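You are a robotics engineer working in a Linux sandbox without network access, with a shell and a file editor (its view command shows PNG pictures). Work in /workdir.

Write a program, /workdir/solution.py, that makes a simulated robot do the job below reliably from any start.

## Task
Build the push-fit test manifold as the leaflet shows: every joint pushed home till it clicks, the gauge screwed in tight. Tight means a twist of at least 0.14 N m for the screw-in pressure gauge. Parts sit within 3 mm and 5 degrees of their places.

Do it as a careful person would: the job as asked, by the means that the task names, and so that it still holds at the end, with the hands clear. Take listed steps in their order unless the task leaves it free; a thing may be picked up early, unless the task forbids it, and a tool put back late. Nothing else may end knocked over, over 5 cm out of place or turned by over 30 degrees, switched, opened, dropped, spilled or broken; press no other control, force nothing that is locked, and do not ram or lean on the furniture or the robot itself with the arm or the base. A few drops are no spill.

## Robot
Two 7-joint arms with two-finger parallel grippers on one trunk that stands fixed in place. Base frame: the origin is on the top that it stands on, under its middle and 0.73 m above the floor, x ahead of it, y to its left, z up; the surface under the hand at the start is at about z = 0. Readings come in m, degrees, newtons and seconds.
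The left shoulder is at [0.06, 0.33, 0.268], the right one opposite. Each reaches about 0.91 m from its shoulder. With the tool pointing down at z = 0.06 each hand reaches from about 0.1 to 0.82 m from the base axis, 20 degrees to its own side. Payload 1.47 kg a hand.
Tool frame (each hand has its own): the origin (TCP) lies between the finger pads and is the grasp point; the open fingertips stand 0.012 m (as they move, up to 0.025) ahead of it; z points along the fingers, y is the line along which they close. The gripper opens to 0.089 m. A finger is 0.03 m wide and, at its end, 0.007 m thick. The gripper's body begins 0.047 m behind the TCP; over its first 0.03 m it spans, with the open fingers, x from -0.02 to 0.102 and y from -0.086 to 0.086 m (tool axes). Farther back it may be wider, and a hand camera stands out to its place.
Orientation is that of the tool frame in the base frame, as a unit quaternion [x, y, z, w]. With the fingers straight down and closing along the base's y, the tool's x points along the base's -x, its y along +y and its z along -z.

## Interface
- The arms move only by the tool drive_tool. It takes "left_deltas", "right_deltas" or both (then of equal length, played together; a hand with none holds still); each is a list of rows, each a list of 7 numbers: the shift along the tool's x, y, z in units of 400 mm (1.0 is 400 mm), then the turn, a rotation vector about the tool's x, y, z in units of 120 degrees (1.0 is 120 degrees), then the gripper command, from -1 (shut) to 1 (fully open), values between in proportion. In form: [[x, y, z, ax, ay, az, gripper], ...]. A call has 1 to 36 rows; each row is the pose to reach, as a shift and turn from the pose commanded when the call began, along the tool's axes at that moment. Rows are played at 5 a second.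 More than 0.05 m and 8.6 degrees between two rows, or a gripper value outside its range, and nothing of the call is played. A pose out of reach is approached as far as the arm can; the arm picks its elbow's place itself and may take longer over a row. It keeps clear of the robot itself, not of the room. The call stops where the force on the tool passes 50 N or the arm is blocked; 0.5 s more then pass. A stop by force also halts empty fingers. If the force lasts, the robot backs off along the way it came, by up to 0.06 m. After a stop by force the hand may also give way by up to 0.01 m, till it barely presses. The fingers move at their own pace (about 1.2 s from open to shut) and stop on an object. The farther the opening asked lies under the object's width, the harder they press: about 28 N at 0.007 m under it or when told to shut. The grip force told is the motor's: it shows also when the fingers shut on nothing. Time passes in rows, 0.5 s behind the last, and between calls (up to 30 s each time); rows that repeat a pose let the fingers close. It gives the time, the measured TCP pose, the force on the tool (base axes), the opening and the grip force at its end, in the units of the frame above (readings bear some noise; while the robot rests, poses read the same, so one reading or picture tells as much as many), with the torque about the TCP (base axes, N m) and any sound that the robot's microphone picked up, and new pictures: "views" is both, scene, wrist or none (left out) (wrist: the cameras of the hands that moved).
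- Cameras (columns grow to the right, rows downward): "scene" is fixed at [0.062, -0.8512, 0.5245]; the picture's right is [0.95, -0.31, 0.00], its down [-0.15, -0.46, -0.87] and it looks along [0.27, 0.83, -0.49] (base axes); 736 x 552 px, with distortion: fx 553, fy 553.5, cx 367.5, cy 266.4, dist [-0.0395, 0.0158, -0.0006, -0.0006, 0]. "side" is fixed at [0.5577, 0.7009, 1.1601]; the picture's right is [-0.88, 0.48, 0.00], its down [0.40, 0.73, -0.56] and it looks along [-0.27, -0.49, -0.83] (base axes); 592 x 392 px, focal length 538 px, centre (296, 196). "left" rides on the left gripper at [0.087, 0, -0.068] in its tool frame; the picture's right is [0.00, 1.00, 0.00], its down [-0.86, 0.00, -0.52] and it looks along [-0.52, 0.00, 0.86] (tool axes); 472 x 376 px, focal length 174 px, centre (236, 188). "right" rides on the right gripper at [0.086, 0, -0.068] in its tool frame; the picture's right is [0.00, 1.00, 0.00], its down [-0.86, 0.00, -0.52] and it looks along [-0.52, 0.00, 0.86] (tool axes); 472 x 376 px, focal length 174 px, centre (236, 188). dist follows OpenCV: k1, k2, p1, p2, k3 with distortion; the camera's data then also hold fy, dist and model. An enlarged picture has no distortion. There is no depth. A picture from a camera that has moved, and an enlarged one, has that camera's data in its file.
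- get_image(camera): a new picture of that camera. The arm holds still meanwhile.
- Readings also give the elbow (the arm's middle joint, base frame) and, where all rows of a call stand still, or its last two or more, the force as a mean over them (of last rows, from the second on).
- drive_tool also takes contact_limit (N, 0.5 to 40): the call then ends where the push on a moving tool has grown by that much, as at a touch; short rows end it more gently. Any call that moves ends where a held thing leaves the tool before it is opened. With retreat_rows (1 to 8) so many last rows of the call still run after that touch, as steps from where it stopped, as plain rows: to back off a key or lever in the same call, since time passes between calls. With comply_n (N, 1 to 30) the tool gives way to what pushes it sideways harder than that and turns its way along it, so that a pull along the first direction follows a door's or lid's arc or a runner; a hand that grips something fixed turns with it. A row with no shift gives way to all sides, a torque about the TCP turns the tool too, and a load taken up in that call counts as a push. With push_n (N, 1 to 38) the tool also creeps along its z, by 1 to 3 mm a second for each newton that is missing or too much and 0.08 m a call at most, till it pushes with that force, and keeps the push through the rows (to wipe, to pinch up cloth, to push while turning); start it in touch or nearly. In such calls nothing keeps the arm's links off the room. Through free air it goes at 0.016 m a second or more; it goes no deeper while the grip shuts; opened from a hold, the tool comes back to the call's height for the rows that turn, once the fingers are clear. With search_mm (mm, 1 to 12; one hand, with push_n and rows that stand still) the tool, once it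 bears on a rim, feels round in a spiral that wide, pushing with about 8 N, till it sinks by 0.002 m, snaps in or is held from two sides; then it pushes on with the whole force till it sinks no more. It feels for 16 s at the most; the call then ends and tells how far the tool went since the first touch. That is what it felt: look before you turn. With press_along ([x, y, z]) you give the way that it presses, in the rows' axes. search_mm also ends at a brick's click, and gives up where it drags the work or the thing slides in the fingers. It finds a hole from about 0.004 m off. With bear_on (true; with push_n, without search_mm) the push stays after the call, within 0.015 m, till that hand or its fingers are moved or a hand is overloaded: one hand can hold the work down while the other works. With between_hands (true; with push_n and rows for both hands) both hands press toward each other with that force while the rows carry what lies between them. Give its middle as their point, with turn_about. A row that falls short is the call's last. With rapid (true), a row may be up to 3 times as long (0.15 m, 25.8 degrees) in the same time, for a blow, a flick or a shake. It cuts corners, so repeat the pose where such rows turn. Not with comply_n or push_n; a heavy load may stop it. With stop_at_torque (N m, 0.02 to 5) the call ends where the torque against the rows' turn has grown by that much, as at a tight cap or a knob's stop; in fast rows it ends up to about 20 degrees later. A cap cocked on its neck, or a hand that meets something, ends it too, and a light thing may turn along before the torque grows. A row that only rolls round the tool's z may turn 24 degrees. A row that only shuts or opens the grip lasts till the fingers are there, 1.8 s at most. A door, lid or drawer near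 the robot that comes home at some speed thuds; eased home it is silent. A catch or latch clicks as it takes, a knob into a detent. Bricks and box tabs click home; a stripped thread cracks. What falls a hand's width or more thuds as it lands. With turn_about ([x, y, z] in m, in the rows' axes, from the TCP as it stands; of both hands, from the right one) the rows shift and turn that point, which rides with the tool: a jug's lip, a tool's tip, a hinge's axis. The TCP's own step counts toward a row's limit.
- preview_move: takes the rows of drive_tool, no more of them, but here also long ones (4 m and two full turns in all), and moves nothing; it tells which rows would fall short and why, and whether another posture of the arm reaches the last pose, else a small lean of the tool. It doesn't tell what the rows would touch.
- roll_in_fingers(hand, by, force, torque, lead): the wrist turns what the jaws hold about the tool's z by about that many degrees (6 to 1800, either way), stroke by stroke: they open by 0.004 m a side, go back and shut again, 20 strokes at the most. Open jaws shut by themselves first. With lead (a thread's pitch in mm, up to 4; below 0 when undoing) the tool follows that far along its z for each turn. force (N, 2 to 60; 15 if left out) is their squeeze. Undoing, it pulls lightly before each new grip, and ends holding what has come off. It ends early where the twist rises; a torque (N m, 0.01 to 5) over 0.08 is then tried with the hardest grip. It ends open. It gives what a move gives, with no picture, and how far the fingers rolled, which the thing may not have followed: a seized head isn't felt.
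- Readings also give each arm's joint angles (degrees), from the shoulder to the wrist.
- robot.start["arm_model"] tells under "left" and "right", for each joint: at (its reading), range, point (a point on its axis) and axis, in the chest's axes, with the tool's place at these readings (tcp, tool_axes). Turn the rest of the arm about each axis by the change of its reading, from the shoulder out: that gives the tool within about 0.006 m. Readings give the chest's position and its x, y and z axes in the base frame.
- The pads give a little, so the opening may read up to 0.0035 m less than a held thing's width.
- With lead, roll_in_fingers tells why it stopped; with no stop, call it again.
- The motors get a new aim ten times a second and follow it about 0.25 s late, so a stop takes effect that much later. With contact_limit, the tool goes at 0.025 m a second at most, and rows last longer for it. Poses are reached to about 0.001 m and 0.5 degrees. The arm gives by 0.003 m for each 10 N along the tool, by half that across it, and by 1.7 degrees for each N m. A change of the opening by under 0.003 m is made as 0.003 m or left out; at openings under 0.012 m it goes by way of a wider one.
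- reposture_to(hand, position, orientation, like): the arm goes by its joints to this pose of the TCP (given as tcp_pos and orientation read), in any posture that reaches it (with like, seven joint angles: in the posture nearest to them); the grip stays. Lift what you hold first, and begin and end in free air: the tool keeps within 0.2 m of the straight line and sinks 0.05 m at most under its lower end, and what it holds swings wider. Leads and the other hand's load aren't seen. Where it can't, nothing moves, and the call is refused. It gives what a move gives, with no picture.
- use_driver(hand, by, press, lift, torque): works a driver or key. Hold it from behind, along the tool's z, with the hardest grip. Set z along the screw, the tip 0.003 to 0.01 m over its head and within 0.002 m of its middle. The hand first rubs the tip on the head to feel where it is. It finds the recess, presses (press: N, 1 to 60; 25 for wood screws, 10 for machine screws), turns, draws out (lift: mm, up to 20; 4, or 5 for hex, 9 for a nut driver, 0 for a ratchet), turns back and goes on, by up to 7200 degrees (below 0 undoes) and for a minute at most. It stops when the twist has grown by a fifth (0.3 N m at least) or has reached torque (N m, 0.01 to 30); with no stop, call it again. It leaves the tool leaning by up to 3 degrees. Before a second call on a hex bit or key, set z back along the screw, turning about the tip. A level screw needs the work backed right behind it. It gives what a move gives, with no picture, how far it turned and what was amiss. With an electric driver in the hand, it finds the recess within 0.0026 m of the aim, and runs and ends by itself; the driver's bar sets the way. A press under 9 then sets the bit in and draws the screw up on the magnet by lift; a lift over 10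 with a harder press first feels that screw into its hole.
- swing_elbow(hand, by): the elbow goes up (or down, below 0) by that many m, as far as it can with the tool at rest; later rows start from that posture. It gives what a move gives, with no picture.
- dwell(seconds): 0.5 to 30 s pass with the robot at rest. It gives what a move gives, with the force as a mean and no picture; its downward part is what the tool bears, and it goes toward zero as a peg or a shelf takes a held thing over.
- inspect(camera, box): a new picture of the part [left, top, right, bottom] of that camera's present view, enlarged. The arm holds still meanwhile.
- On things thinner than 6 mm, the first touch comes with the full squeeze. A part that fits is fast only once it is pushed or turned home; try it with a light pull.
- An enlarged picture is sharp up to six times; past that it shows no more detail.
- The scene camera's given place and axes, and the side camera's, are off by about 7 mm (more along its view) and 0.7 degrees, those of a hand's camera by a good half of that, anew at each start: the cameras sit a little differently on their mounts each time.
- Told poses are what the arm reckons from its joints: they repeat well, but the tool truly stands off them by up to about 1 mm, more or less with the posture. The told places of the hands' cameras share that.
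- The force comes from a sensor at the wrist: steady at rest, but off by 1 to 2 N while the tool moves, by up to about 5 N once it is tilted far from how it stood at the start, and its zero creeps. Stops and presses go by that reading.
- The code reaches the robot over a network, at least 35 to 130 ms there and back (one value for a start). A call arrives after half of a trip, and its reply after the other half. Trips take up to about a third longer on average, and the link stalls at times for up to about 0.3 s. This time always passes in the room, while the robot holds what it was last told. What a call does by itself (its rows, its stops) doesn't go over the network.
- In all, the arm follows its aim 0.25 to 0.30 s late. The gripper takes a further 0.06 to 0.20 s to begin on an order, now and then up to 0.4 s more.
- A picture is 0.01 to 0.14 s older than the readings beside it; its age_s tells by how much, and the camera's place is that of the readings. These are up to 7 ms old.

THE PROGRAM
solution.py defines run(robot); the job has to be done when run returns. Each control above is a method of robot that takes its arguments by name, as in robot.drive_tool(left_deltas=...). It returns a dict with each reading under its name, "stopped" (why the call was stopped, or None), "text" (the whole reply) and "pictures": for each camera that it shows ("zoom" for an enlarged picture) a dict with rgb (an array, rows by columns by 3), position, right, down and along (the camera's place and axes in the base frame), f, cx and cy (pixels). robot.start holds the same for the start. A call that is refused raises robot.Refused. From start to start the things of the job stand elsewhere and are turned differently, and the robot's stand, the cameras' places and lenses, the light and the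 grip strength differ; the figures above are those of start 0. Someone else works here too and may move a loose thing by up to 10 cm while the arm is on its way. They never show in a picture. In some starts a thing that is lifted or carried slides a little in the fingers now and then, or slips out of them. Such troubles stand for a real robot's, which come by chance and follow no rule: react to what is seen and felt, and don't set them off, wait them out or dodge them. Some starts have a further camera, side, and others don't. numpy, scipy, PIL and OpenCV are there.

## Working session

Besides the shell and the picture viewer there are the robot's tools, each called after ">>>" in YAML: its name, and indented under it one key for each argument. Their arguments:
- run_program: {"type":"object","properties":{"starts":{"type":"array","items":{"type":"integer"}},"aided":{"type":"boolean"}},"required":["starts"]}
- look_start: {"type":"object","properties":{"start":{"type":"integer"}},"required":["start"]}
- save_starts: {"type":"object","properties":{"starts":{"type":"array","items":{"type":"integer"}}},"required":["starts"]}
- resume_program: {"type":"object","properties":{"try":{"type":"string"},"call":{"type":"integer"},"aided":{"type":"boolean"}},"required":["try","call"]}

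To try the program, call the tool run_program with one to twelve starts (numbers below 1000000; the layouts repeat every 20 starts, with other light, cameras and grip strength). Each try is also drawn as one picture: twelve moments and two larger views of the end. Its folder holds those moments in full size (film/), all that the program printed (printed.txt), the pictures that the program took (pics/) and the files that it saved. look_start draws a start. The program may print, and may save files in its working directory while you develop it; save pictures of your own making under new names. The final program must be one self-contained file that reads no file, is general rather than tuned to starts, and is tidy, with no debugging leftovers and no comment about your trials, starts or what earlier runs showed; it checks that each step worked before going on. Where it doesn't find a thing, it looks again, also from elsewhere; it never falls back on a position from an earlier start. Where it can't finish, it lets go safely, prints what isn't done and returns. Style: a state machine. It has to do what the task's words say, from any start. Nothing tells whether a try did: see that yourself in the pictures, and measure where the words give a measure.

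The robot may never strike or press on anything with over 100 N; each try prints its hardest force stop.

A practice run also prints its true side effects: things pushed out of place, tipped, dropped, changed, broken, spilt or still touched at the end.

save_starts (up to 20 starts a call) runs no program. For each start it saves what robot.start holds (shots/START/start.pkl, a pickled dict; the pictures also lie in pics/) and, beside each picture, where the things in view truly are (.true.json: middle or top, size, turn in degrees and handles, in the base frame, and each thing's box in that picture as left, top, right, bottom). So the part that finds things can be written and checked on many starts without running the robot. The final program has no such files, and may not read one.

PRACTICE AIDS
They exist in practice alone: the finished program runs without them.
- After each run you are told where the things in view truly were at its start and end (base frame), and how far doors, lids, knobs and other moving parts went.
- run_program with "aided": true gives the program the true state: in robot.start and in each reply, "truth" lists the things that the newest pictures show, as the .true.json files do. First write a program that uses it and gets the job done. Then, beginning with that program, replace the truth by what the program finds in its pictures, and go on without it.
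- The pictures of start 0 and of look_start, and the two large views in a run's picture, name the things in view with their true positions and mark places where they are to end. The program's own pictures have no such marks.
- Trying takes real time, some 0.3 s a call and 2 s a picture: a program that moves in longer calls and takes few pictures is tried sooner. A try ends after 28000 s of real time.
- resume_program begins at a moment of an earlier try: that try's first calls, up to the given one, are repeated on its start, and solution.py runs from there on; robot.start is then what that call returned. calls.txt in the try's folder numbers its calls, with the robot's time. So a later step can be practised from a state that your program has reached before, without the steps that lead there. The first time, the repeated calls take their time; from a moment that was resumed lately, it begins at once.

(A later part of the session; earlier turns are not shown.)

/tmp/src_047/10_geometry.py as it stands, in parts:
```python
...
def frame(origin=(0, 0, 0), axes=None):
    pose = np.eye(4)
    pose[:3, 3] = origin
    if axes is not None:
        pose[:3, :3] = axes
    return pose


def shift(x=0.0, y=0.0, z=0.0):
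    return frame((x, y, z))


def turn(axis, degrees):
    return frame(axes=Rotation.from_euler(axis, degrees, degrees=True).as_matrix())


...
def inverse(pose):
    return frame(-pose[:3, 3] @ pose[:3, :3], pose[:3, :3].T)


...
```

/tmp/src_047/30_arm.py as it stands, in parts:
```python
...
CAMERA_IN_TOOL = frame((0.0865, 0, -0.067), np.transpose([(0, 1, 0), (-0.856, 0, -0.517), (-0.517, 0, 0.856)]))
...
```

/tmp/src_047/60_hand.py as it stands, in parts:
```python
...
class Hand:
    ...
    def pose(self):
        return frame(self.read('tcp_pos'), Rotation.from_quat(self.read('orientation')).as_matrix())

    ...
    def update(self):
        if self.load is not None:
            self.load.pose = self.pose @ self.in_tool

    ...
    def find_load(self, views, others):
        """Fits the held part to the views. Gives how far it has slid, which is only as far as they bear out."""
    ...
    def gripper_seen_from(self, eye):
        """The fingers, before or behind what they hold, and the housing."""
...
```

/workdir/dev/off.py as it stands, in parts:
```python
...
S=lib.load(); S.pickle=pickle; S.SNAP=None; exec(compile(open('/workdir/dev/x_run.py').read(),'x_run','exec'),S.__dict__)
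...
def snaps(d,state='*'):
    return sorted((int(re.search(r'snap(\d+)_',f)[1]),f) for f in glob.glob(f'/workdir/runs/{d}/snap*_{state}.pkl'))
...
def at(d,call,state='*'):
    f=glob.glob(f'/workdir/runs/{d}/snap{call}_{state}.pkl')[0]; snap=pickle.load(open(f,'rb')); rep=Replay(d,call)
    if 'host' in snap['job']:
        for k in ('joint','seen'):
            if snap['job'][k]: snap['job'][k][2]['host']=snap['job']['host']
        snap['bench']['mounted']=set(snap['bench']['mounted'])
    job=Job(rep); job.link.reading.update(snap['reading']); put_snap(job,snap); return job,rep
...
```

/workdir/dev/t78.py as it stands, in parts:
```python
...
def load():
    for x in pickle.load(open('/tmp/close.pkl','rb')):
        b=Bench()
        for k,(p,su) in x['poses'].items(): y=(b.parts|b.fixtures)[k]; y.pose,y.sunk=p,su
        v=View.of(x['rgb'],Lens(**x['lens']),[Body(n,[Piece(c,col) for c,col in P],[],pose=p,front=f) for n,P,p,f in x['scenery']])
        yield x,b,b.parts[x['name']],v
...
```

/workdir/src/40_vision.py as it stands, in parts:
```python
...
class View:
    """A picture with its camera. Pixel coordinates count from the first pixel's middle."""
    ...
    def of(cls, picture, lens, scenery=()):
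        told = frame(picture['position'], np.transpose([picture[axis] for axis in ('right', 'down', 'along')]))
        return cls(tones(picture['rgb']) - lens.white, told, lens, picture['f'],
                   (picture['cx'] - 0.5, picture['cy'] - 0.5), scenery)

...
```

```bash
cd /workdir; tail -45 runs/051_start348/calls.txt | tr '\n' ';'; cat src/70_planner.py; ls runs/051_start348/pics/*.json | sort -t/ -k4 -n | tail -16 | while read f; do echo $f $(cut -c1-200 $f); done
```

```text
404 772.5 s drive_tool;405 776.4 s reposture_to;406 777.2 s drive_tool;407 779.0 s reposture_to;408 781.2 s reposture_to;409 783.5 s reposture_to;410 785.5 s drive_tool;411 785.6 s inspect;412 787.6 s drive_tool;413 787.6 s inspect;414 788.6 s drive_tool;415 791.2 s drive_tool;416 792.6 s drive_tool;417 794.2 s drive_tool;418 795.6 s drive_tool;419 795.7 s inspect;420 798.4 s reposture_to;421 799.2 s drive_tool;422 799.2 s inspect;423 800.5 s drive_tool;424 801.3 s drive_tool;425 801.3 s inspect;426 801.5 s inspect;427 801.8 s inspect;428 802.1 s inspect;429 802.3 s inspect;430 802.6 s inspect;431 802.9 s inspect;432 803.2 s inspect;433 803.5 s inspect;434 803.8 s inspect;435 804.2 s inspect;436 804.5 s inspect;437 806.3 s reposture_to;438 809.3 s reposture_to;439 810.1 s drive_tool;440 810.1 s inspect;441 812.0 s drive_tool;442 814.2 s drive_tool;443 816.5 s drive_tool;444 817.7 s drive_tool;445 819.3 s drive_tool;446 820.7 s drive_tool;447 822.7 s reposture_to;448 823.5 s drive_tool;

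# ---------------------------------------------------------------------------
# Planning: how to hold a part, with which hand, and from which side to mount it
# ---------------------------------------------------------------------------

LIFT = 0.10         # how long the way out from a part is
HOVER = 0.015       # the gap between a held part and its joint while they are lined up
DRAW_BACK = 0.05    # how far the fingers draw back from a mounted part
STAGING, AWKWARD = 2.8, 4.0     # the cost of setting a part down on the way, and of a move that is hard to get to


@dataclass(eq=False)
class Grasp:
    pose: np.ndarray    # the tool in the part's frame, before any roll about the part's axis
    width: float
    pitch: float        # the tool's pitch when the part stands upright; None if it holds the part's two ends
    cost: float
    aside: float = 0.0  # how far the pads' middle stands off the axis when one pad lies on the lever


@dataclass
class Move:
    """A hand's way to a goal: by its joints to a posture above, and from there straight down."""
    hand: Hand
    goal: np.ndarray
    above: np.ndarray
    posture: np.ndarray
    cost: float
    opening: float = 0.0
    grasp: Grasp = None
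    then: 'Move' = None     # for a pick: the mounting or setting down that can follow it
    staging: bool = False   # for a pick: the part has to be set down and taken anew

    def is_like(self, others):
        return any(other.hand is self.hand and np.abs(self.posture - other.posture).max() < 0.5 for other in others)

    def follow(self, part, planned):
        """Goes along with the part from its planned pose to its present one. Gives how far, in metres and degrees."""
        change = (part.pose if has_lever(part) else rolled_like(part.pose, planned)) @ inverse(planned)
        self.goal, self.above = change @ self.goal, way_out(change @ self.goal, LIFT)
        return np.linalg.norm(carry(change, part.middle()) - part.middle()), np.linalg.norm(rotation_vector(change))


def cheapest_first(moves):
    return sorted(moves, key=lambda move: move.cost)


def grasps_of(part):
    """Ways to lay the pads on the part. The bite is how far a pad reaches past the part's axis."""
    grasps, steps = [], np.arange(-50, 50, 0.5)
    for (first, last, radius, aside), pitch in itertools.product(part.grips, range(-180, 180, 15)):
        tip, upright = fingertip(2 * radius * MM) / MM, tool_pose((0, 0, 0), 0, pitch)
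        axis, side = upright[2, :3], upright[0, :3] * (1 if upright[0, 2] >= 0 else -1)
        farthest = max(np.dot(side, (x, 0, z)) for x in (-15, 15) for z in (tip, tip - 37))
        for bite in sorted({min(15, part.radius / MM - 1.8), min(15, max(5.7, part.radius / MM - 5)), 15, 20}):
            line = side * (farthest - bite) + np.outer(steps, axis)
            chord = line[(np.abs(line[:, 0]) <= 15) & (line[:, 2] <= tip) & (line[:, 2] >= tip - 37)]
            half = len(chord) / 4
            for height in np.arange(first - 10, last + 14.1, max(2.0, (last - first) / 15)) if half else ():
                low, high = max(height - half, first), min(height + half, last)
                if high - low >= 9:
                    origin = chord.mean(0) - height * axis
                    cost = 0.4 * (1 - min(high - low, 20) / 20) + 0.006 * (low + high) / 2 + 0.015 * abs(bite - 15)
                    cost += 0.003 * abs(height - (low + high) / 2)
                    grasps.append(Grasp(upright @ shift(*-origin * MM), 2 * radius * MM, pitch, cost, aside * MM))
    if part.length < 0.076 and not is_gauge(part):
        across = shift(z=part.length / 2) @ turn('y', -90) @ turn('z', 90) @ shift(z=-fingertip(part.length))
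        for bite, off in itertools.product((part.radius - 0.002, part.radius / 2, 0.002), np.arange(-12, 13, 4) * MM):
            grasps.append(Grasp(across @ shift(x=off, z=bite), part.length, None, 1.0 - 10 * bite + 40 * abs(off)))
    return grasps


def downward(tools):
    """Which tool poses suit work on the table: fingers well down, and closing nearly level."""
    return (tools[..., 2, 2] < -0.55) & (np.abs(tools[..., 2, 1]) < 0.38)


def rolls_of(pose):
    """Rolls about a part's axis; for a lying part, one of them turns its x straight up."""
    first = bearing(pose[2, :2]) if abs(pose[2, 2]) < 0.9 else -bearing(pose[:2, 0]) * np.sign(pose[2, 2])
    return np.array([turn('z', first + roll) for roll in range(0, 360, 15)])


def nearby(solids, place, distance):
    return [solid for solid in solids if gap([solid], place[None], 0.0, distance) < distance]


def eye_point(target, azimuth, slant, distance):
    return target + distance * (turn('z', azimuth) @ turn('y', slant))[:3, 2]


def in_sight(solids, eyes, points, beyond, margin):
    """For each eye, whether its line to the point is clear, from so far beyond the point on."""
    lengths = np.linalg.norm(eyes - points, axis=1)
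    steps = np.geomspace(beyond + 0.02, lengths + 0.02, 40).T - 0.02
    lines = np.reshape(points, (-1, 1, 3)) + steps[..., None] * unit(eyes - points)[:, None]
    return gap(solids, lines, margin, 0.005) > 0


class Planner:
    def __init__(self, bench, hands):
        self.bench, self.hands = bench, hands
        self.grasps = {name: grasps_of(part) for name, part in bench.parts.items()}
        self.random = np.random.default_rng(1)
        self.failed, self.barred = [], []       # moves that have failed once, and those not to be tried again
        self.awkward = []                       # moves with no easy way to them

    def note_failure(self, move):
        (self.barred if move.is_like(self.failed) else self.failed).append(move)

    def start_afresh(self):
        self.failed, self.barred, self.awkward = [], [], []

    def obstacles(self, hand, *without):
        """The other arm counts where it rests, or, if it holds a part, with room to mount it and draw back."""
        other = hand.other
        solids = self.bench.solids(*without)
        if other.load is None:
            return solids + other.solids(other.rest)
        seated = lifted(other.pose, -HOVER - 0.025)
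        postures, _ = other.arm.solve(np.array([seated, seated @ shift(z=-DRAW_BACK)]), np.array([other.posture] * 2))
        return solids + [solid for posture in (other.posture, *postures) for solid in other.solids(posture)]

    def reach(self, hand, goals, costs, lift, opening, load=None, without=(), margin=0.0, draw_back=0.0):
        """The feasible moves to the goals, cheapest first. The load's spheres count only above the goal."""
        if not len(goals):
            return []
        arm, solids, gripper = hand.arm, self.obstacles(hand, *without), gripper_spheres(opening)
        postures, index = arm.postures_for(goals)
        stations = [(goals, gripper)] + [(goals @ shift(z=-draw_back), gripper)] * (draw_back > 0)
        loaded = gripper if load is None else np.vstack([gripper, load])
        heights = (RISE, (RISE + lift) / 2, lift) if lift >= RISE else (lift,) if lift else ()
        stations += [(way_out(goals, height), loaded) for height in heights]
        strain, room = np.zeros(len(index)), np.ones(len(index))
        for poses, spheres in stations:
            if not len(index):
                return []
            before, (postures, arrived) = postures, arm.solve(poses[index], postures, 4)
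            clearance = arm.clearance(postures, solids, spheres)
            keep = arrived & arm.comfortable(postures) & (clearance > margin)
            keep &= np.abs(postures - before).max(1) < 0.45
            strain, room = np.maximum(strain, arm.strain(postures))[keep], np.minimum(room, clearance)[keep]
            postures, index, clearance = postures[keep], index[keep], clearance[keep]
        total = np.asarray(costs)[index] + strain + 15 * np.maximum(0, 0.02 - clearance)
        total += 0.06 * np.abs(postures - hand.posture).max(1) + 30 * np.maximum(0, 0.008 - room) * (load is not None)
        moves = [Move(hand, goals[k], way_out(goals[k], lift), posture, cost, opening, k)
                 for k, posture, cost in zip(index, postures, total)]
        for move in moves:
            move.cost += AWKWARD * move.is_like(self.awkward)
        return cheapest_first(move for move in moves if not move.is_like(self.barred))

    def is_easy(self, pick, part):
        """Whether ways to the pick and on from it are found without much trying. Notes a move that has none."""
        hand, held = pick.hand, load_spheres(part, inverse(pick.goal) @ part.pose)
        for start, move, spheres, without in (
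                (hand.rest, pick, gripper_spheres(pick.opening), ()),
                (pick.posture, pick.then, np.vstack([gripper_spheres(pick.grasp.width), held]), (part,))):
            finder = Wayfinder(hand.arm, np.array([start, move.posture]), self.obstacles(hand, *without), spheres, 0.02)
            if not move.is_like(self.awkward) and finder.find(self.random, 50, True) is None:
                self.awkward.append(move)
                return False
        return True

    def perch(self, hand, x, ys):
        """A move to high above the table on the hand's own side, at the first of the distances ys that will do."""
        outward = np.sign(hand.arm.shoulder[1])
        goals = np.array([tool_pose((x, outward * y, height), outward * yaw, 14)
                          for y in ys for height in (0.43, 0.47) for yaw in (15, 30, 45)])
        moves = self.reach(hand, goals, 0.1 * np.arange(len(goals)), 0, FULL_OPENING, margin=0.01)
        if not moves:
            raise NoWay(f'no place for the {hand.side} hand to wait')
        return moves[0]

    def mountings(self, hand, part, in_part, width):
        """Moves that bring a part, held by the tool pose in_part, over its joint and down into it."""
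        joint, opening, turns = self.bench.joint(part), min(width + 0.012, FULL_OPENING), np.arange(-180, 180, 15)
        tools = np.array([joint.place(-joint.depth, joint.heading + angle) @ in_part for angle in turns])
        solids, free = nearby(self.bench.solids(part), joint.mouth, 0.35), np.ones(len(tools), bool)
        for gripper in (gripper_spheres(width), gripper_spheres(opening)):
            free &= gap(solids, place_spheres(tools, gripper), gripper[:, 3]) > 0.002
        costs = has_lever(part) * (0.5 * (turns != 0) + np.abs(turns) / 200)
        return self.reach(hand, tools[free], costs[free], joint.depth + HOVER, opening,
                          load_spheres(part, inverse(in_part)), (part,), 0.001, DRAW_BACK)

    def pressings(self, part):
        """Moves that bring shut fingers down on the top of a part that stands in its joint."""
        goals = np.array([tool_pose(part.point(part.length + fingertip(0)), yaw) for yaw in range(0, 360, 15)])
        moves = [move for hand in self.hands
                 for move in self.reach(hand, goals, np.zeros(len(goals)), 0.06, 0.0, without=(part,), margin=0.004)]
        return cheapest_first(moves)

    def turning_picks(self, part, angle):
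        """Moves that take a mounted part and leave room to turn it about its axis by the angle."""
        grasps = [grasp for grasp in self.grasps[part.name] if grasp.pitch is not None and not grasp.aside
                  and abs(grasp.pitch) <= (45 if has_lever(part) else 0)]
        moves = []
        for move in self.picks(part, part.pose, grasps, lambda grasp, _: abs(grasp.pitch) / 100)[:150]:
            arm, in_part, postures = move.hand.arm, inverse(part.pose) @ move.goal, move.posture[None]
            arc = [part.pose @ turn('z', step) @ in_part for step in np.linspace(0, angle, 2 + int(abs(angle) / 8))]
            solids, gripper = self.obstacles(move.hand, part), gripper_spheres(move.opening)
            for pose in [way_out(move.goal, RISE)] + arc + [way_out(arc[-1], height) for height in (RISE, LIFT)]:
                postures, arrived = arm.solve(pose[None], postures, 5)
                if not (arrived & arm.comfortable(postures) & (arm.clearance(postures, solids, gripper) > 0.004)).all():
                    break
            else:
                moves.append(move)
            if len(moves) == 3:
                break
        return moves

    def clear_grasps(self, part, pose, grasps):
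        """For a part at the pose: (cost, grasp, tool pose, opening) of the best grasp for each tool direction."""
        rolls = rolls_of(pose)
        asides = np.array([grasp.aside for grasp in grasps])[:, None]
        tools = pose @ rolls[None] @ np.array([grasp.pose for grasp in grasps])[:, None]
        tools[..., :3, 3] += asides[..., None] * pose[:3, 0]
        which, roll = np.nonzero(downward(tools) & ((asides == 0) | (np.abs(tools[..., :3, 1] @ pose[:3, 0]) > 0.88)))
        tools, middle = tools[which, roll], carry(pose, [0, 0, part.length / 2])
        widths = np.array([grasp.width for grasp in grasps])[which]
        own = [solid.moved(pose) for solid in part.solids]
        columns = [solid for hand in self.hands for solid in hand.arm.berth]
        table, *others = self.bench.solids(part) + columns
        others = nearby(others, middle, 0.3)
        costs, openings = np.full(len(tools), np.inf), np.zeros(len(tools))
        for width in np.unique(widths):
            closed = gripper_spheres(width + 0.002)
            alive = np.flatnonzero(widths == width)
            centres = place_spheres(tools[alive], closed)
            alive = alive[(gap(own, centres, closed[:, 3]) > 0) & (gap([table], centres, closed[:, 3]) > 0.001)]
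            centres = place_spheres(tools[alive], closed)
            alive = alive[gap(others, centres, closed[:, 3]) > 0.0005]
            for spare, penalty in ((0.010, 0.0), (0.006, 0.15), (0.0035, 0.4), (0.002, 0.9)):
                opening = min(width + 2 * spare, FULL_OPENING)
                gripper = gripper_spheres(opening)
                clearance = np.minimum.reduce([gap(others + own, place_spheres(lifted(tools[alive], height), gripper),
                                                   gripper[:, 3]) + 0.1 * height for height in (0, 0.012, 0.03)])
< truncated lines 239-273 >
...grasp in grasps}:
            some, closed = np.array([grasp.width == width for grasp in grasps]), gripper_spheres(width)
            roomy[some] = (gap(solids, place_spheres(tools[some], closed), closed[:, 3]) > 0.004).any(1)
        standing = abs(pose[2, 2]) > 0.7

        def tilt_cost(grasp, _):
            return abs(grasp.pitch) / 40 if standing else min(abs(grasp.pitch + 50) / 120, 0.4)

        picks, mountings = [], {}
        for move in self.picks(part, pose, list(itertools.compress(grasps, roomy)), tilt_cost):
            if any(pick.cost < move.cost for pick in picks) or len(mountings) > 24:
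                break
            in_part = inverse(pose) @ move.goal if has_lever(part) else move.grasp.pose
            key = move.hand, in_part.round(3).tobytes()
            if key not in mountings:
                mountings[key] = self.mountings(move.hand, part, in_part, move.grasp.width)[:1]
            picks += [replace(move, cost=move.cost + then.cost, then=then) for then in mountings[key]]
        return min(picks, key=lambda pick: pick.cost, default=None)

    def edge_cost(self, places):
        """Near the table's edge a part may roll off, or against the wall."""
        return 8 * np.maximum(0, 0.22 - self.bench.inland(places))

    def staging_spots(self, part):
        """Free places on the table, the roomiest first."""
        solids = self.bench.solids(part)[1:] + [solid for hand in self.hands for solid in hand.arm.column]
        places = np.array([(x, y, 0.003) for x in np.arange(0.12, 0.6, 0.02) for y in np.arange(-0.56, 0.57, 0.02)])
        places = places[self.bench.inland(places) > 0.1]
        room = gap(solids, places[:, None], 0.0, 0.11)
        reach = np.min([np.abs(np.linalg.norm((places - hand.arm.shoulder)[:, :2], axis=1) - 0.4)
                        for hand in self.hands], axis=0)
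        spots = []
        for k in np.argsort(0.15 * reach + 0.05 * self.edge_cost(places) - room):
            if room[k] > 0.05 and all(np.linalg.norm(places[k] - other) > 0.15 for other in spots):
                spots.append(places[k])
        return spots[:5]

    def placings(self, hand, part, in_part, width, spots):
        """Moves that set a part, held by the tool pose in_part, down at one of the spots."""
        stances = [stance for place in spots for stance in self.bench.staged_stances(part, place)]
        levered, opening = has_lever(part), min(width + 0.016, FULL_OPENING)
        poses = np.reshape([stance @ roll for stance in stances for roll in rolls_of(stance)], (-1, 4, 4))
        tools, gripper = poses @ in_part, gripper_spheres(opening)
        keep = downward(tools) & (np.abs(tools[:, 2, 1]) < 0.13) & ((poses[:, 2, 0] > -0.3) | (not levered))
        poses, tools = poses[keep], tools[keep]
        keep = gap(self.bench.solids(part), place_spheres(tools, gripper), gripper[:, 3]) > -0.001
        poses, tools = poses[keep], tools[keep]
        costs = 1 + tools[:, 2, 2] + levered * np.abs(poses[:, 2, 0]) + 0.5 * (poses[:, 2, 2] < 0.7)
        costs += self.edge_cost(poses[:, :3, 3])
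        return self.reach(hand, tools, costs, LIFT, opening, load_spheres(part, inverse(in_part)), (part,), -0.001)

    def lowerings(self, hand, spots, fall):
        """Moves that bring the held part down however it sits in the fingers; let go, it falls so far at most."""
        part, opening = hand.load, min(hand.span + 0.016, FULL_OPENING)
        load = load_spheres(part, hand.in_tool)
        spheres = np.vstack([gripper_spheres(opening), gripper_spheres(hand.span), load])
        tools = np.reshape([tool_pose(place, yaw, pitch) for place in spots
                            for yaw in range(0, 360, 45) for pitch in range(-54, 55, 6)], (-1, 4, 4))
        tools[:, 2, 3] -= (place_spheres(tools, spheres)[..., 2] - spheres[:, 3]).min(1)
        falls = (tools @ hand.in_tool @ shift(z=part.length / 2))[:, 2, 3] - part.radius
        keep = falls < min(fall, falls.min(initial=1) + 0.005)
        return self.reach(hand, tools[keep], 100 * falls[keep], LIFT, opening, load, (part,), -0.001)

    def stagings(self, hand, fall=0.02):
        """Moves that set the held part down, rather near than far: in one of its stances, or else with a short fall."""
        spots = self.staging_spots(hand.load)
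        moves = (self.placings(hand, hand.load, inverse(hand.in_tool), hand.span, spots)
                 or self.lowerings(hand, spots, fall))
        return cheapest_first(replace(move, cost=move.cost + 1.2 * np.linalg.norm((move.goal - hand.pose)[:2, 3]))
                              for move in moves)

    def useful_stagings(self, hand):
        """Moves that set the held part down so that some hand can take and mount it at its turn, the best first.
        A gauge that cannot be set upright is laid so that the next grip can stand it up."""
        part, tried, useful, moves = hand.load, [], [], self.stagings(hand)
        for move in moves:
            pose = move.goal @ hand.in_tool
            if any(np.linalg.norm((pose - other)[:3, 3]) < 0.07 and pose[:3, 2] @ other[:3, 2] > 0.8
                   for other in tried):
                continue
            tried.append(pose)
            with self.bench.at_turn_of(part):
                follow_up = self.direct_pick(part, pose)
                if follow_up is None and is_gauge(part):
                    follow_up = self.staging_pick(part, pose, 45)
            if follow_up is not None:
                useful.append(replace(move, cost=move.cost + follow_up.cost - 0.35 * hand.is_near(move)))
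            if sum(each.cost < AWKWARD for each in useful) > 2 or len(tried) > (14 if useful else 40):
                break
        return cheapest_first(useful) or moves

    def staging_pick(self, part, pose, most_pitch=180):
        """The best way to take the part at the pose if it has to be set down and taken anew, or None."""
        def tilt_cost(grasp, tool):     # only a grip within 45 degrees of its axis can stand the gauge up
            return 1 + tool[2, 2] + (abs(grasp.pitch) / 40 + 3 * (abs(grasp.pitch) > 45) if is_gauge(part) else 0)

        grasps = [grasp for grasp in self.grasps[part.name] if abs(grasp.pitch or 0) <= most_pitch]
        spots, tried, moves = self.staging_spots(part), set(), self.picks(part, pose, grasps, tilt_cost)
        for move in moves:
            if (move.hand, move.grasp) not in tried and len(tried) < 80:
                tried.add((move.hand, move.grasp))
                for then in self.placings(move.hand, part, inverse(pose) @ move.goal, move.grasp.width, spots):
                    return replace(move, cost=move.cost + STAGING, then=then, staging=True)
        if moves and pose[2, 2] < -0.7:     # upside down in a tight place: it is first brought into the open as it is
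            return replace(moves[0], cost=moves[0].cost + STAGING, then=moves[0], staging=True)
        return None

    def best_pick(self, part, to_mount=True):
        """The best way to take the part, to mount it or to set it down elsewhere, or None."""
        for _ in range(6):
            picks = [self.direct_pick(part, part.pose)] if to_mount else [None]
            if picks[0] is None or picks[0].cost > STAGING + 0.3:
                picks.append(self.staging_pick(part, part.pose))
            pick = min(filter(None, picks), key=lambda pick: pick.cost, default=None)
            if pick is None or self.is_easy(pick, part):
                break
        return pick

    def gets_shut_in(self, part):
        """Whether the part will be hard to take at its turn, when the parts before it stand on the manifold."""
        self.awkward.clear()
        with self.bench.at_turn_of(part):
            pick = self.best_pick(part)
        shut_in = pick is None or bool(self.awkward) or pick.cost > STAGING + 0.3
        self.awkward.clear()
        return shut_in

    def aimings(self, hand, target, eyes, costs):
        """Moves that bring the hand's camera to one of the eyes, facing the target."""
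        goals, totals = [], []
        for eye, cost in zip(eyes, costs):
            azimuth, slant = bearing(eye - target), np.degrees(np.arccos(unit(eye - target)[2]))
            for yaw, pitch, more in ((180, 19 - slant, 0), (180, 38 - slant, 0.15), (0, 15 + slant, 0.15)):
                goals.append(tool_pose(eye, azimuth + yaw, pitch) @ shift(*-CAMERA_IN_TOOL[:3, 3]))
                totals.append(cost + more)
        return self.reach(hand, np.array(goals), totals, 0, max(hand.opening, 0.04), margin=0.018)

    def viewpoints(self, hand, target, distance, azimuths, slants):
        """Moves that give a clear view of the target; the first azimuths and slants are preferred."""
        eyes = np.array([eye_point(target, azimuth, slant, distance + more)
                         for azimuth in azimuths for slant in slants for more in (0, 0.08)])
        costs = np.array([0.02 * i + 0.1 * j + more
                          for i in range(len(azimuths)) for j in range(len(slants)) for more in (0, 0.4)])
        costs += 2 * ~in_sight(self.obstacles(hand) + hand.arm.column, eyes, target, 0.05, 0.012)
        return self.aimings(hand, target, eyes, costs)

    def side_views(self, holder, joint):
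        """Moves that let the free hand watch the held part and its joint from across the holder's line of sight."""
        part, watcher = holder.load, holder.other
        grid = np.array(list(itertools.product(range(0, 360, 12), (80, 68, 56, 46), (0.24, 0.33, 0.44))))
        eyes = np.array([eye_point(joint.mouth, *row) for row in grid])
        across = unit(np.cross(UP, eyes - joint.mouth))
        fingers = [solid.moved(holder.pose) for side in (-1, 1) for solid in finger_solids(side, holder.width)]
        solids = self.bench.solids(part, joint.host)[1:] + holder.solids(spare=0)[:-3] + watcher.arm.column + fingers
        radius, seen = min(part.radius, 0.012) - 0.002, {}
        for height, side in itertools.product((-HOVER - 0.004, 0.002, 0.012, part.length - 0.003), (-1, 1)):
            points = joint.mouth + (HOVER + height) * UP + side * (radius if height > 0 else 0.007) * across
            seen.setdefault(height, []).append(in_sight(solids, eyes, points, 0.002, 0.0))
        mouth, end, nut, top = (np.mean(sides, 0) for sides in seen.values())
        crosswise = np.abs(across @ np.cross(UP, holder.pose[:3, 1]))
        worth = crosswise * mouth * (0.35 * np.sqrt(end) + 0.35 * np.sqrt(nut) + 0.3 * top)
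        middle = joint.mouth + (HOVER + 0.015) * UP
        backdrops = middle + (middle - eyes) * middle[2] / (eyes - middle)[:, 2:].clip(0.01)
        pale = self.bench.fixtures['leaflet'].placed_solids() + holder.arm.column
        plain = in_sight(pale, backdrops, middle, 0.03, 0.0)
        plain &= [self.bench.on_table(place) for place in backdrops]    # white parts show best against the table
        costs = 3 * (1 - worth) + 1.5 * grid[:, 2] + 0.005 * (80 - grid[:, 1])
        costs += (0.1 if is_pipe(part) else 0.45) * ~plain
        return self.aimings(watcher, joint.mouth + HOVER * UP, eyes[worth > 0.15], costs[worth > 0.15])
runs/051_start348/pics/453_zoom.json {"position": [0.5218, -0.2064, 0.1269], "right": [-0.2567, -0.9665, 0.0038], "down": [-0.8241, 0.2209, 0.5216], "along": [-0.505, 0.1309, -0.8531], "f": 1039.2, "cx": 218.1, "cy": 65.7, "age_s": 0.041
runs/051_start348/pics/459_zoom.json {"position": [0.5229, -0.2072, 0.1906], "right": [-0.258, -0.9661, -0.0015], "down": [-0.8194, 0.2179, 0.5303], "along": [-0.512, 0.138, -0.8478], "f": 805.7, "cx": 217.5, "cy": -78.1, "age_s": 0.039}
runs/051_start348/pics/462_zoom.json {"position": [0.3511, 0.1439, 0.3287], "right": [-0.0196, -0.9998, 0.0028], "down": [-0.8558, 0.0182, 0.517], "along": [-0.5169, 0.0078, -0.856], "f": 797.9, "cx": 220.0, "cy": -77.8, "age_s": 0.038}
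runs/051_start348/pics/465_zoom.json {"position": [0.3511, 0.1439, 0.3288], "right": [-0.0196, -0.9998, 0.0028], "down": [-0.8559, 0.0183, 0.5168], "along": [-0.5168, 0.0077, -0.8561], "f": 562.9, "cx": 219.8, "cy": -190.2, "age_s": 0.02
runs/051_start348/pics/466_zoom.json {"position": [0.3511, 0.1439, 0.3288], "right": [-0.0196, -0.9998, 0.0028], "down": [-0.8559, 0.0183, 0.5168], "along": [-0.5168, 0.0077, -0.8561], "f": 569.3, "cx": 219.7, "cy": -189.6, "age_s": 0.02
runs/051_start348/pics/467_zoom.json {"position": [0.3511, 0.1439, 0.3288], "right": [-0.0196, -0.9998, 0.0028], "down": [-0.8559, 0.0183, 0.5168], "along": [-0.5168, 0.0077, -0.8561], "f": 589.8, "cx": 220.8, "cy": -203.2, "age_s": 0.03
runs/051_start348/pics/468_zoom.json {"position": [0.3511, 0.1439, 0.3288], "right": [-0.0196, -0.9998, 0.0028], "down": [-0.8559, 0.0183, 0.5168], "along": [-0.5168, 0.0077, -0.8561], "f": 589.8, "cx": 219.1, "cy": -203.2, "age_s": 0.04
runs/051_start348/pics/469_zoom.json {"position": [0.3511, 0.1439, 0.3288], "right": [-0.0196, -0.9998, 0.0028], "down": [-0.8559, 0.0183, 0.5168], "along": [-0.5168, 0.0077, -0.8561], "f": 595.2, "cx": 218.9, "cy": -208.5, "age_s": 0.01
runs/051_start348/pics/470_zoom.json {"position": [0.3511, 0.1439, 0.3288], "right": [-0.0196, -0.9998, 0.0028], "down": [-0.8559, 0.0183, 0.5168], "along": [-0.5168, 0.0077, -0.8561], "f": 599.9, "cx": 220.5, "cy": -209.9, "age_s": 0.04
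runs/051_start348/pics/471_zoom.json {"position": [0.3511, 0.1439, 0.3288], "right": [-0.0196, -0.9998, 0.0028], "down": [-0.8559, 0.0183, 0.5168], "along": [-0.5168, 0.0077, -0.8561], "f": 641.9, "cx": 217.6, "cy": -232.2, "age_s": 0.04
runs/051_start348/pics/473_zoom.json {"position": [0.3511, 0.1439, 0.3288], "right": [-0.0196, -0.9998, 0.0029], "down": [-0.8559, 0.0183, 0.5168], "along": [-0.5168, 0.0077, -0.8561], "f": 657.5, "cx": 219.0, "cy": -240.6, "age_s": 0.02
runs/051_start348/pics/474_zoom.json {"position": [0.3511, 0.1439, 0.3288], "right": [-0.0196, -0.9998, 0.0028], "down": [-0.8559, 0.0183, 0.5168], "along": [-0.5168, 0.0077, -0.8561], "f": 654.7, "cx": 219.1, "cy": -240.6, "age_s": 0.04
runs/051_start348/pics/475_zoom.json {"position": [0.3511, 0.1439, 0.3288], "right": [-0.0196, -0.9998, 0.0028], "down": [-0.8559, 0.0183, 0.5168], "along": [-0.5168, 0.0077, -0.8561], "f": 652.3, "cx": 217.3, "cy": -237.2, "age_s": 0.02
runs/051_start348/pics/476_zoom.json {"position": [0.3511, 0.1439, 0.3288], "right": [-0.0196, -0.9998, 0.0028], "down": [-0.8559, 0.0183, 0.5168], "along": [-0.5168, 0.0077, -0.8561], "f": 652.3, "cx": 217.3, "cy": -237.2, "age_s": 0.02
runs/051_start348/pics/477_zoom.json {"position": [0.3511, 0.1439, 0.3288], "right": [-0.0196, -0.9998, 0.0028], "down": [-0.8559, 0.0183, 0.5168], "along": [-0.5168, 0.0077, -0.8561], "f": 662.8, "cx": 217.0, "cy": -242.1, "age_s": 0.02
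runs/051_start348/pics/481_zoom.json {"position": [0.4792, 0.4036, 0.2072], "right": [1.0, 0.0009, 0.0006], "down": [0.0011, -0.9218, -0.3876], "along": [0.0003, 0.3876, -0.9218], "f": 635.6, "cx": 217.7, "cy": -226.3, "age_s": 0.022}
```

View /workdir/runs/051_start348/film.png

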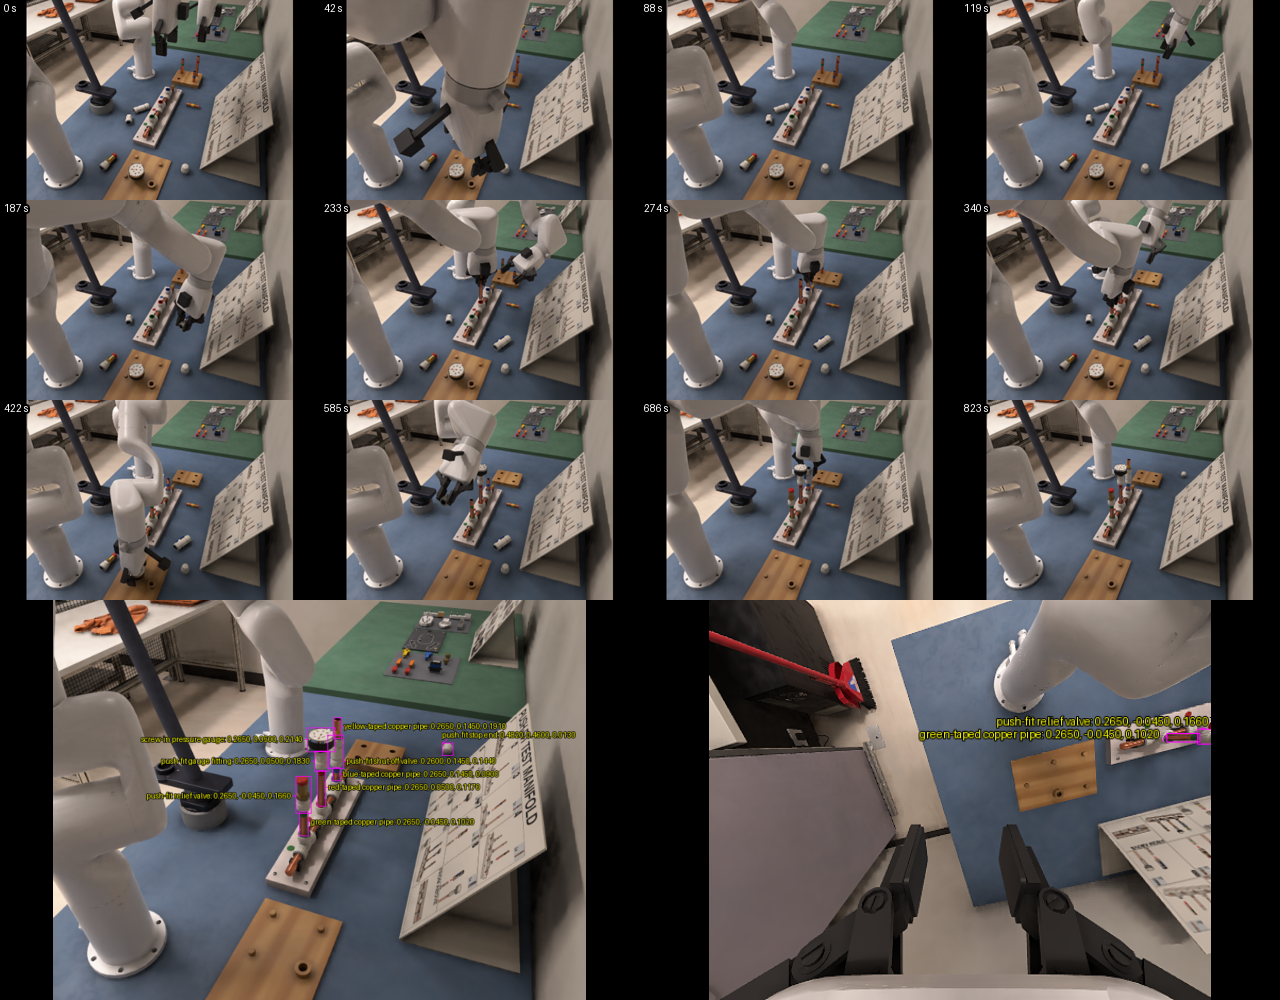

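```bash
cd /workdir && python - <<'EOF'
import cv2,numpy as np
ims=[cv2.imread(f'runs/051_start348/pics/{k}_zoom.png') for k in (459,462,465,470,477,481)]
ims=[cv2.resize(i,(400,int(400*i.shape[0]/i.shape[1]))) for i in ims]
h=max(i.shape[0] for i in ims); ims=[cv2.copyMakeBorder(i,0,h-i.shape[0],0,0,0) for i in ims]
cv2.imwrite('view/b.png',np.vstack([np.hstack(ims[:3]),np.hstack(ims[3:])]))
EOF
grep -n "def find_load" -A48 src/60_hand.py; grep -n "def take" -A25 src/60_hand.py; grep -n "'stop end'" -A6 src/20_shapes.py
```

```text
208:    def find_load(self, views, others):
209-        """Fits the held part to the views. Gives how far it has slid, which is only as far as they bear out."""
210-        part, before, ends = self.load, self.in_tool, np.outer((0, self.load.length), UP)
211-
212-        def slide():
213-            return np.linalg.norm(carry(self.in_tool, ends) - carry(before, ends), axis=1)
214-
215-        def attempt(start, shifts, turns, widths):
216-            self.in_tool = start
217-            self.update()
218-            support = np.mean(fit([(view, part) for view in views], [self.grip_unknown(shifts, turns)], others, widths))
219-            return support - min(12 * slide().mean(), 0.12), support, self.in_tool
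220-
221-        middle = carry(before, ends.mean(0))
222-        sight = unit((middle - CAMERA_IN_TOOL[:3, 3]) * (1, 0, 1))
223-        fits = [attempt(before, 3, 4, (2.5, 1.2, 0.6, 0.3)), attempt(before, 5, 10, (5, 2.5, 1.2, 0.6, 0.3))]
224-        fits += [attempt(shift(*depth * MM * sight) @ before, 1.5, 1.5, (1.2, 0.6, 0.3))
225-                 for depth in ((0, -3, 3, -6, 6) if len(views) > 1 else (0,))]
226-        if best(fits)[1] < 0.6:     # it may have slid far along its axis, which leaves a pipe's long edges in place
227-            held_at = -before[:3, 3] @ before[:3, 2]
228-            fits += [attempt(before @ shift(z=along), 4, 8, (3, 1.2, 0.6, 0.3)) for along in np.arange(-70, 71, 8) * MM
229-                     if abs(along) > 0.005 and -0.012 < held_at - along < part.length + 0.012]
230-        self.in_tool = best(fits)[2]
231-        depth = (carry(self.in_tool, ends.mean(0)) - middle) @ sight
232-        if len(views) == 1 and abs(depth) < 0.004:      # one picture tells depth no better than that
233-            self.in_tool = shift(*-depth * sight) @ self.in_tool
234-        self.update()
235-        return slide().max()
236-
237-    def let_go(self, opening=None):
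238-        """Counts the load as gone, and opens the fingers if an opening is given."""
239-        if self.load is not None:
240-            self.load.front = 0
241-        self.load = self.in_tool = None
242-        self.set_opening(opening or self.opening)
243-
244-    def gripper_seen_from(self, eye):
245-        """The fingers, before or behind what they hold, and the housing."""
246-        pose, bodies = self.pose, []
247-        for side in (-1, 1):
248-            *pad, links = map(as_piece, finger_solids(side, self.width), ('black', 'black', 'hidden'))
249-            beside = side * carry(inverse(pose), eye)[1] / (self.width / 2 + 0.001)
250-            bodies += [Body('finger', pad, [], pose=pose, front=3 if beside > 1 else 1),
251-                       Body('links', [links], [], pose=pose, front=3 if beside > -1 else 1)]
252-        return bodies + [Body('housing', [block('hidden', (-25, 25), (-54, 54), (-64, -42))], [], pose=pose, front=3)]
253-
254-    def scenery(self):
255-        """What this hand's camera sees of the robot."""
256-        solids = MAST + self.solids(spare=0)[:len(self.arm.column) + 6] + self.other.solids(spare=0)[:-3]
183:    def take(self, part, grasp):
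184-        """Shuts the fingers. The pads lay the part's axis along them and centre it, or lie flat on its lever."""
185-        self.set_opening(0)
186-        if abs(self.width + 0.001 - grasp.width) > 0.0045:
187-            raise Setback(f'the fingers closed to {self.width / MM:.0f} mm on the {part.name}')
188-        in_tool, aside, self.span = inverse(self.pose) @ part.pose, grasp.aside, grasp.width
189-        axis = in_tool[:3, 2]
190-        if abs(axis[1]) < 0.7:
191-            held = carry(in_tool, UP * (-in_tool[:3, 3] @ axis))
192-            swing = nudge(np.r_[0, 0, 0, np.cross(axis, unit(axis * (1, 0, 1)))])
193-            in_tool = shift(*held * (1, 0, 1)) @ swing @ shift(*-held) @ in_tool
194-            if aside:
195-                in_tool = in_tool @ turn('z', bearing(in_tool[1, :2] * np.sign(in_tool[1, 0]))) @ shift(x=-aside)
196-        self.load, self.in_tool, part.front, part.sunk = part, in_tool, 2, 0
197-        self.update()
198-
199-    def grip_unknown(self, shifts, turns):
200-        """How the load sits in the fingers: it can slide and turn between the pads, but hardly across them."""
201-        axis = self.in_tool[:3, 2]
202-        if abs(axis[1]) > 0.7:
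203-            return GripUnknown(self, (shifts, 0.5, shifts), (0.25, turns, 0.25), np.eye(4))
204-        anchor = turn('y', np.degrees(np.arctan2(axis[0], axis[2])))
205-        anchor[:3, 3] = carry(self.in_tool, UP * (-self.in_tool[:3, 3] @ axis))
206-        return GripUnknown(self, (shifts, 0.5, shifts), (0, turns, 10), anchor)
207-
208-    def find_load(self, views, others):
137:        Body('stop end',
138-             socket_pieces() + [lathe('white', (18, 11.7), (26, 11.7), (28.5, 10.6), (31, 9.2))],
139-             [cylinder(13.4, 0, 31)], 31 * MM, 13.4 * MM, (nut,))]
140-    return {part.name: part for part in parts}
141-
142-
143-TEES = {'green': -95, 'red': 0, 'blue': 95}     # mm along the manifold's y; its dots lie toward -x
```

View /workdir/view/b.png

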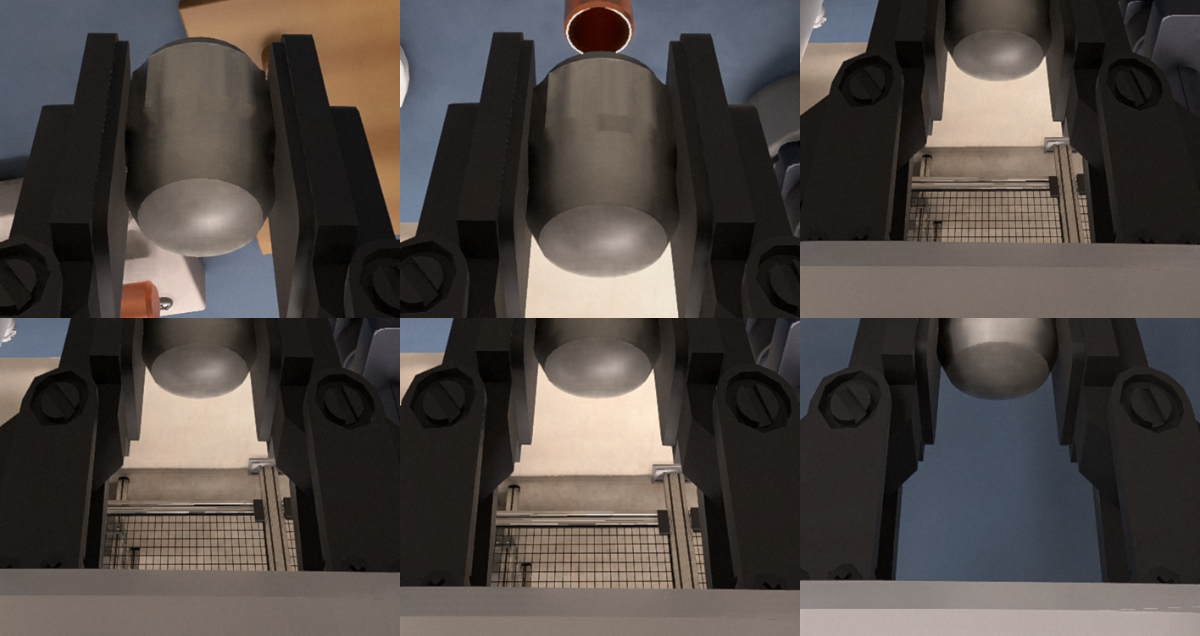

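```bash
cd /workdir && diff /tmp/src_045/60_hand.py src/60_hand.py; grep -n "def look" -A22 src/60_hand.py; sed -n 254,262p src/60_hand.py
cat > dev/t104.py <<'EOF'
import sys; sys.path.insert(0,'/workdir/dev')
from off import *
import json
job,rep=at('048_start333',14,'calibrate') if glob.glob('/workdir/runs/048_start333/snap14_calibrate.pkl') else at('048_start333',*[(c,'calibrate') for c,_ in snaps('048_start333','calibrate')][0])
h=job.hands[1]; part=job.bench.parts['stop end']
def pic(k):
    c=json.load(open(f'/workdir/runs/051_start348/pics/{k}_zoom.json')); c['rgb']=cv2.imread(f'/workdir/runs/051_start348/pics/{k}_zoom.png')[...,::-1].copy(); return c
fit0=S.fit
def spy(*a):
    r=fit0(*a); print('   ',round(r[0],2),np.round(h.in_tool[:3,3]*1000,1),np.round(h.in_tool[:3,2],2)); return r
S.fit=spy
h.lens.correction=np.eye(4)
h.in_tool=None
for k in (459,462):
    c=pic(k); v=View.of(c,h.lens)
    tool=v.told@inverse(CAMERA_IN_TOOL); tool[:3,:3]=(v.told@inverse(frame(axes=np.transpose([(0,1,0),(-.857,0,-.515),(-.515,0,.857)]))))[:3,:3]
    tool[:3,:3]=Rotation.from_matrix(tool[:3,:3]).as_matrix(); tool[:3,3]=v.told[:3,3]-tool[:3,:3]@np.array([.087,0,-.068])
    job.link.reading.update(left_tcp_pos=tool[:3,3],left_orientation=Rotation.from_matrix(tool[:3,:3]).as_quat(),left_width=0.0255)
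    if h.in_tool is None:
        h.load=part; part.front=2; h.span=.0268; h.in_tool=shift(z=0.012)@turn('y',180)
    h.update(); v.scenery=h.gripper_seen_from(v.pose[:3,3])
    print(k,np.round(tool[:3,3],3),'slid',h.find_load([v],[]),np.round(h.in_tool[:3,3]*1000,1))
EOF
timeout 60 python dev/t104.py
```

```text
265:    def look(self, points, border):
266-        """An enlarged picture that takes in the points and a border (m) round them."""
267-        local = carry(inverse(self.pose @ CAMERA_IN_TOOL @ self.lens.correction), np.atleast_2d(points))
268-        depths = np.maximum(local[:, 2:], 0.02)
269-        pixels, spare = self.centre + self.focal * local[:, :2] / depths, self.focal * border / depths
270-        low, high = (pixels - spare).min(0), (pixels + spare).max(0)
271-        size = self.picture_size * np.clip(((high - low) / self.picture_size).max(), 1 / 6, 1)
272-        corner = np.clip((low + high - size) / 2, 0, self.picture_size - size)
273-        return View.of(self.zoom(np.r_[corner, corner + size]), self.lens, self.scenery())
274-
275-    def overview(self, scale=3):
276-        """The whole picture, with its upper middle pieced together from enlarged ones."""
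277-        picture = self.link.call('get_image', camera=self.side)['pictures'][self.side]
278-        if not self.lens.white.any():
279-            ahead = np.array([(x, y, 0) for x in np.arange(0.12, 0.42, 0.004) for y in np.arange(-0.5, 0.5, 0.004)])
280-            pixels = View.of(picture, self.lens).project(ahead).astype(int)
281-            self.lens.balance(picture['rgb'], pixels[((pixels > 0) & (pixels < self.picture_size)).all(1)])
282-        whole = cv2.resize(picture['rgb'], None, fx=scale, fy=scale, interpolation=cv2.INTER_CUBIC).astype(np.float32)
283-        tile = self.picture_size // scale
284-        for column, row in itertools.product((-1, 0), (0, 1)):
285-            corner = np.array([self.picture_size[0] // 2 + column * tile[0], row * tile[1]])
286-            sharp = self.zoom(np.r_[corner, corner + tile])
287-            ratio = scale * picture['f'] / sharp['f']
    def scenery(self):
        """What this hand's camera sees of the robot."""
        solids = MAST + self.solids(spare=0)[:len(self.arm.column) + 6] + self.other.solids(spare=0)[:-3]
        robot = Body('robot', [as_piece(solid, 'hidden', 8) for solid in solids], [], pose=np.eye(4))
        eye = (self.pose @ CAMERA_IN_TOOL)[:3, 3]
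        own = [replace(body, front=4) if self.load is None else body for body in self.gripper_seen_from(eye)]
        return [robot] + self.other.gripper_seen_from(eye) + own

    def zoom(self, box):
    0.55 [2.9 2.6 8.2] [ 0.05  0.   -1.  ]
    0.59 [ 8.3  1.7 13.3] [ 0.03  0.   -1.  ]
    0.47 [ 0.7  0.1 10.6] [ 0.  0. -1.]
    0.42 [-7.6  1.1 46.9] [ 0.03  0.   -1.  ]
    0.54 [-14.4   0.5  39.8] [ 0.06  0.   -1.  ]
    0.62 [-5.7  2.2 30.5] [ 0.01  0.   -1.  ]
    0.53 [ 3.1  0.6 19.5] [ 0.01  0.   -1.  ]
    0.48 [-5.4  1.3  3.4] [ 0.13  0.   -0.99]
    0.66 [-4.7  2.1 -4.6] [ 0.29  0.   -0.96]
459 [ 0.438 -0.184  0.124] slid 0.017340111105588592 [-4.7  2.1 -4.6]
    0.66 [-7.4  2.2 -7.9] [ 0.35  0.   -0.94]
    0.66 [-6.9  2.2 -8.4] [ 0.37 -0.   -0.93]
    0.48 [-6.2  2.5 -3.7] [ 0.29  0.   -0.96]
462 [0.264 0.145 0.261] slid 0.004568472875846461 [-7.6  2.2 -8.1]
```

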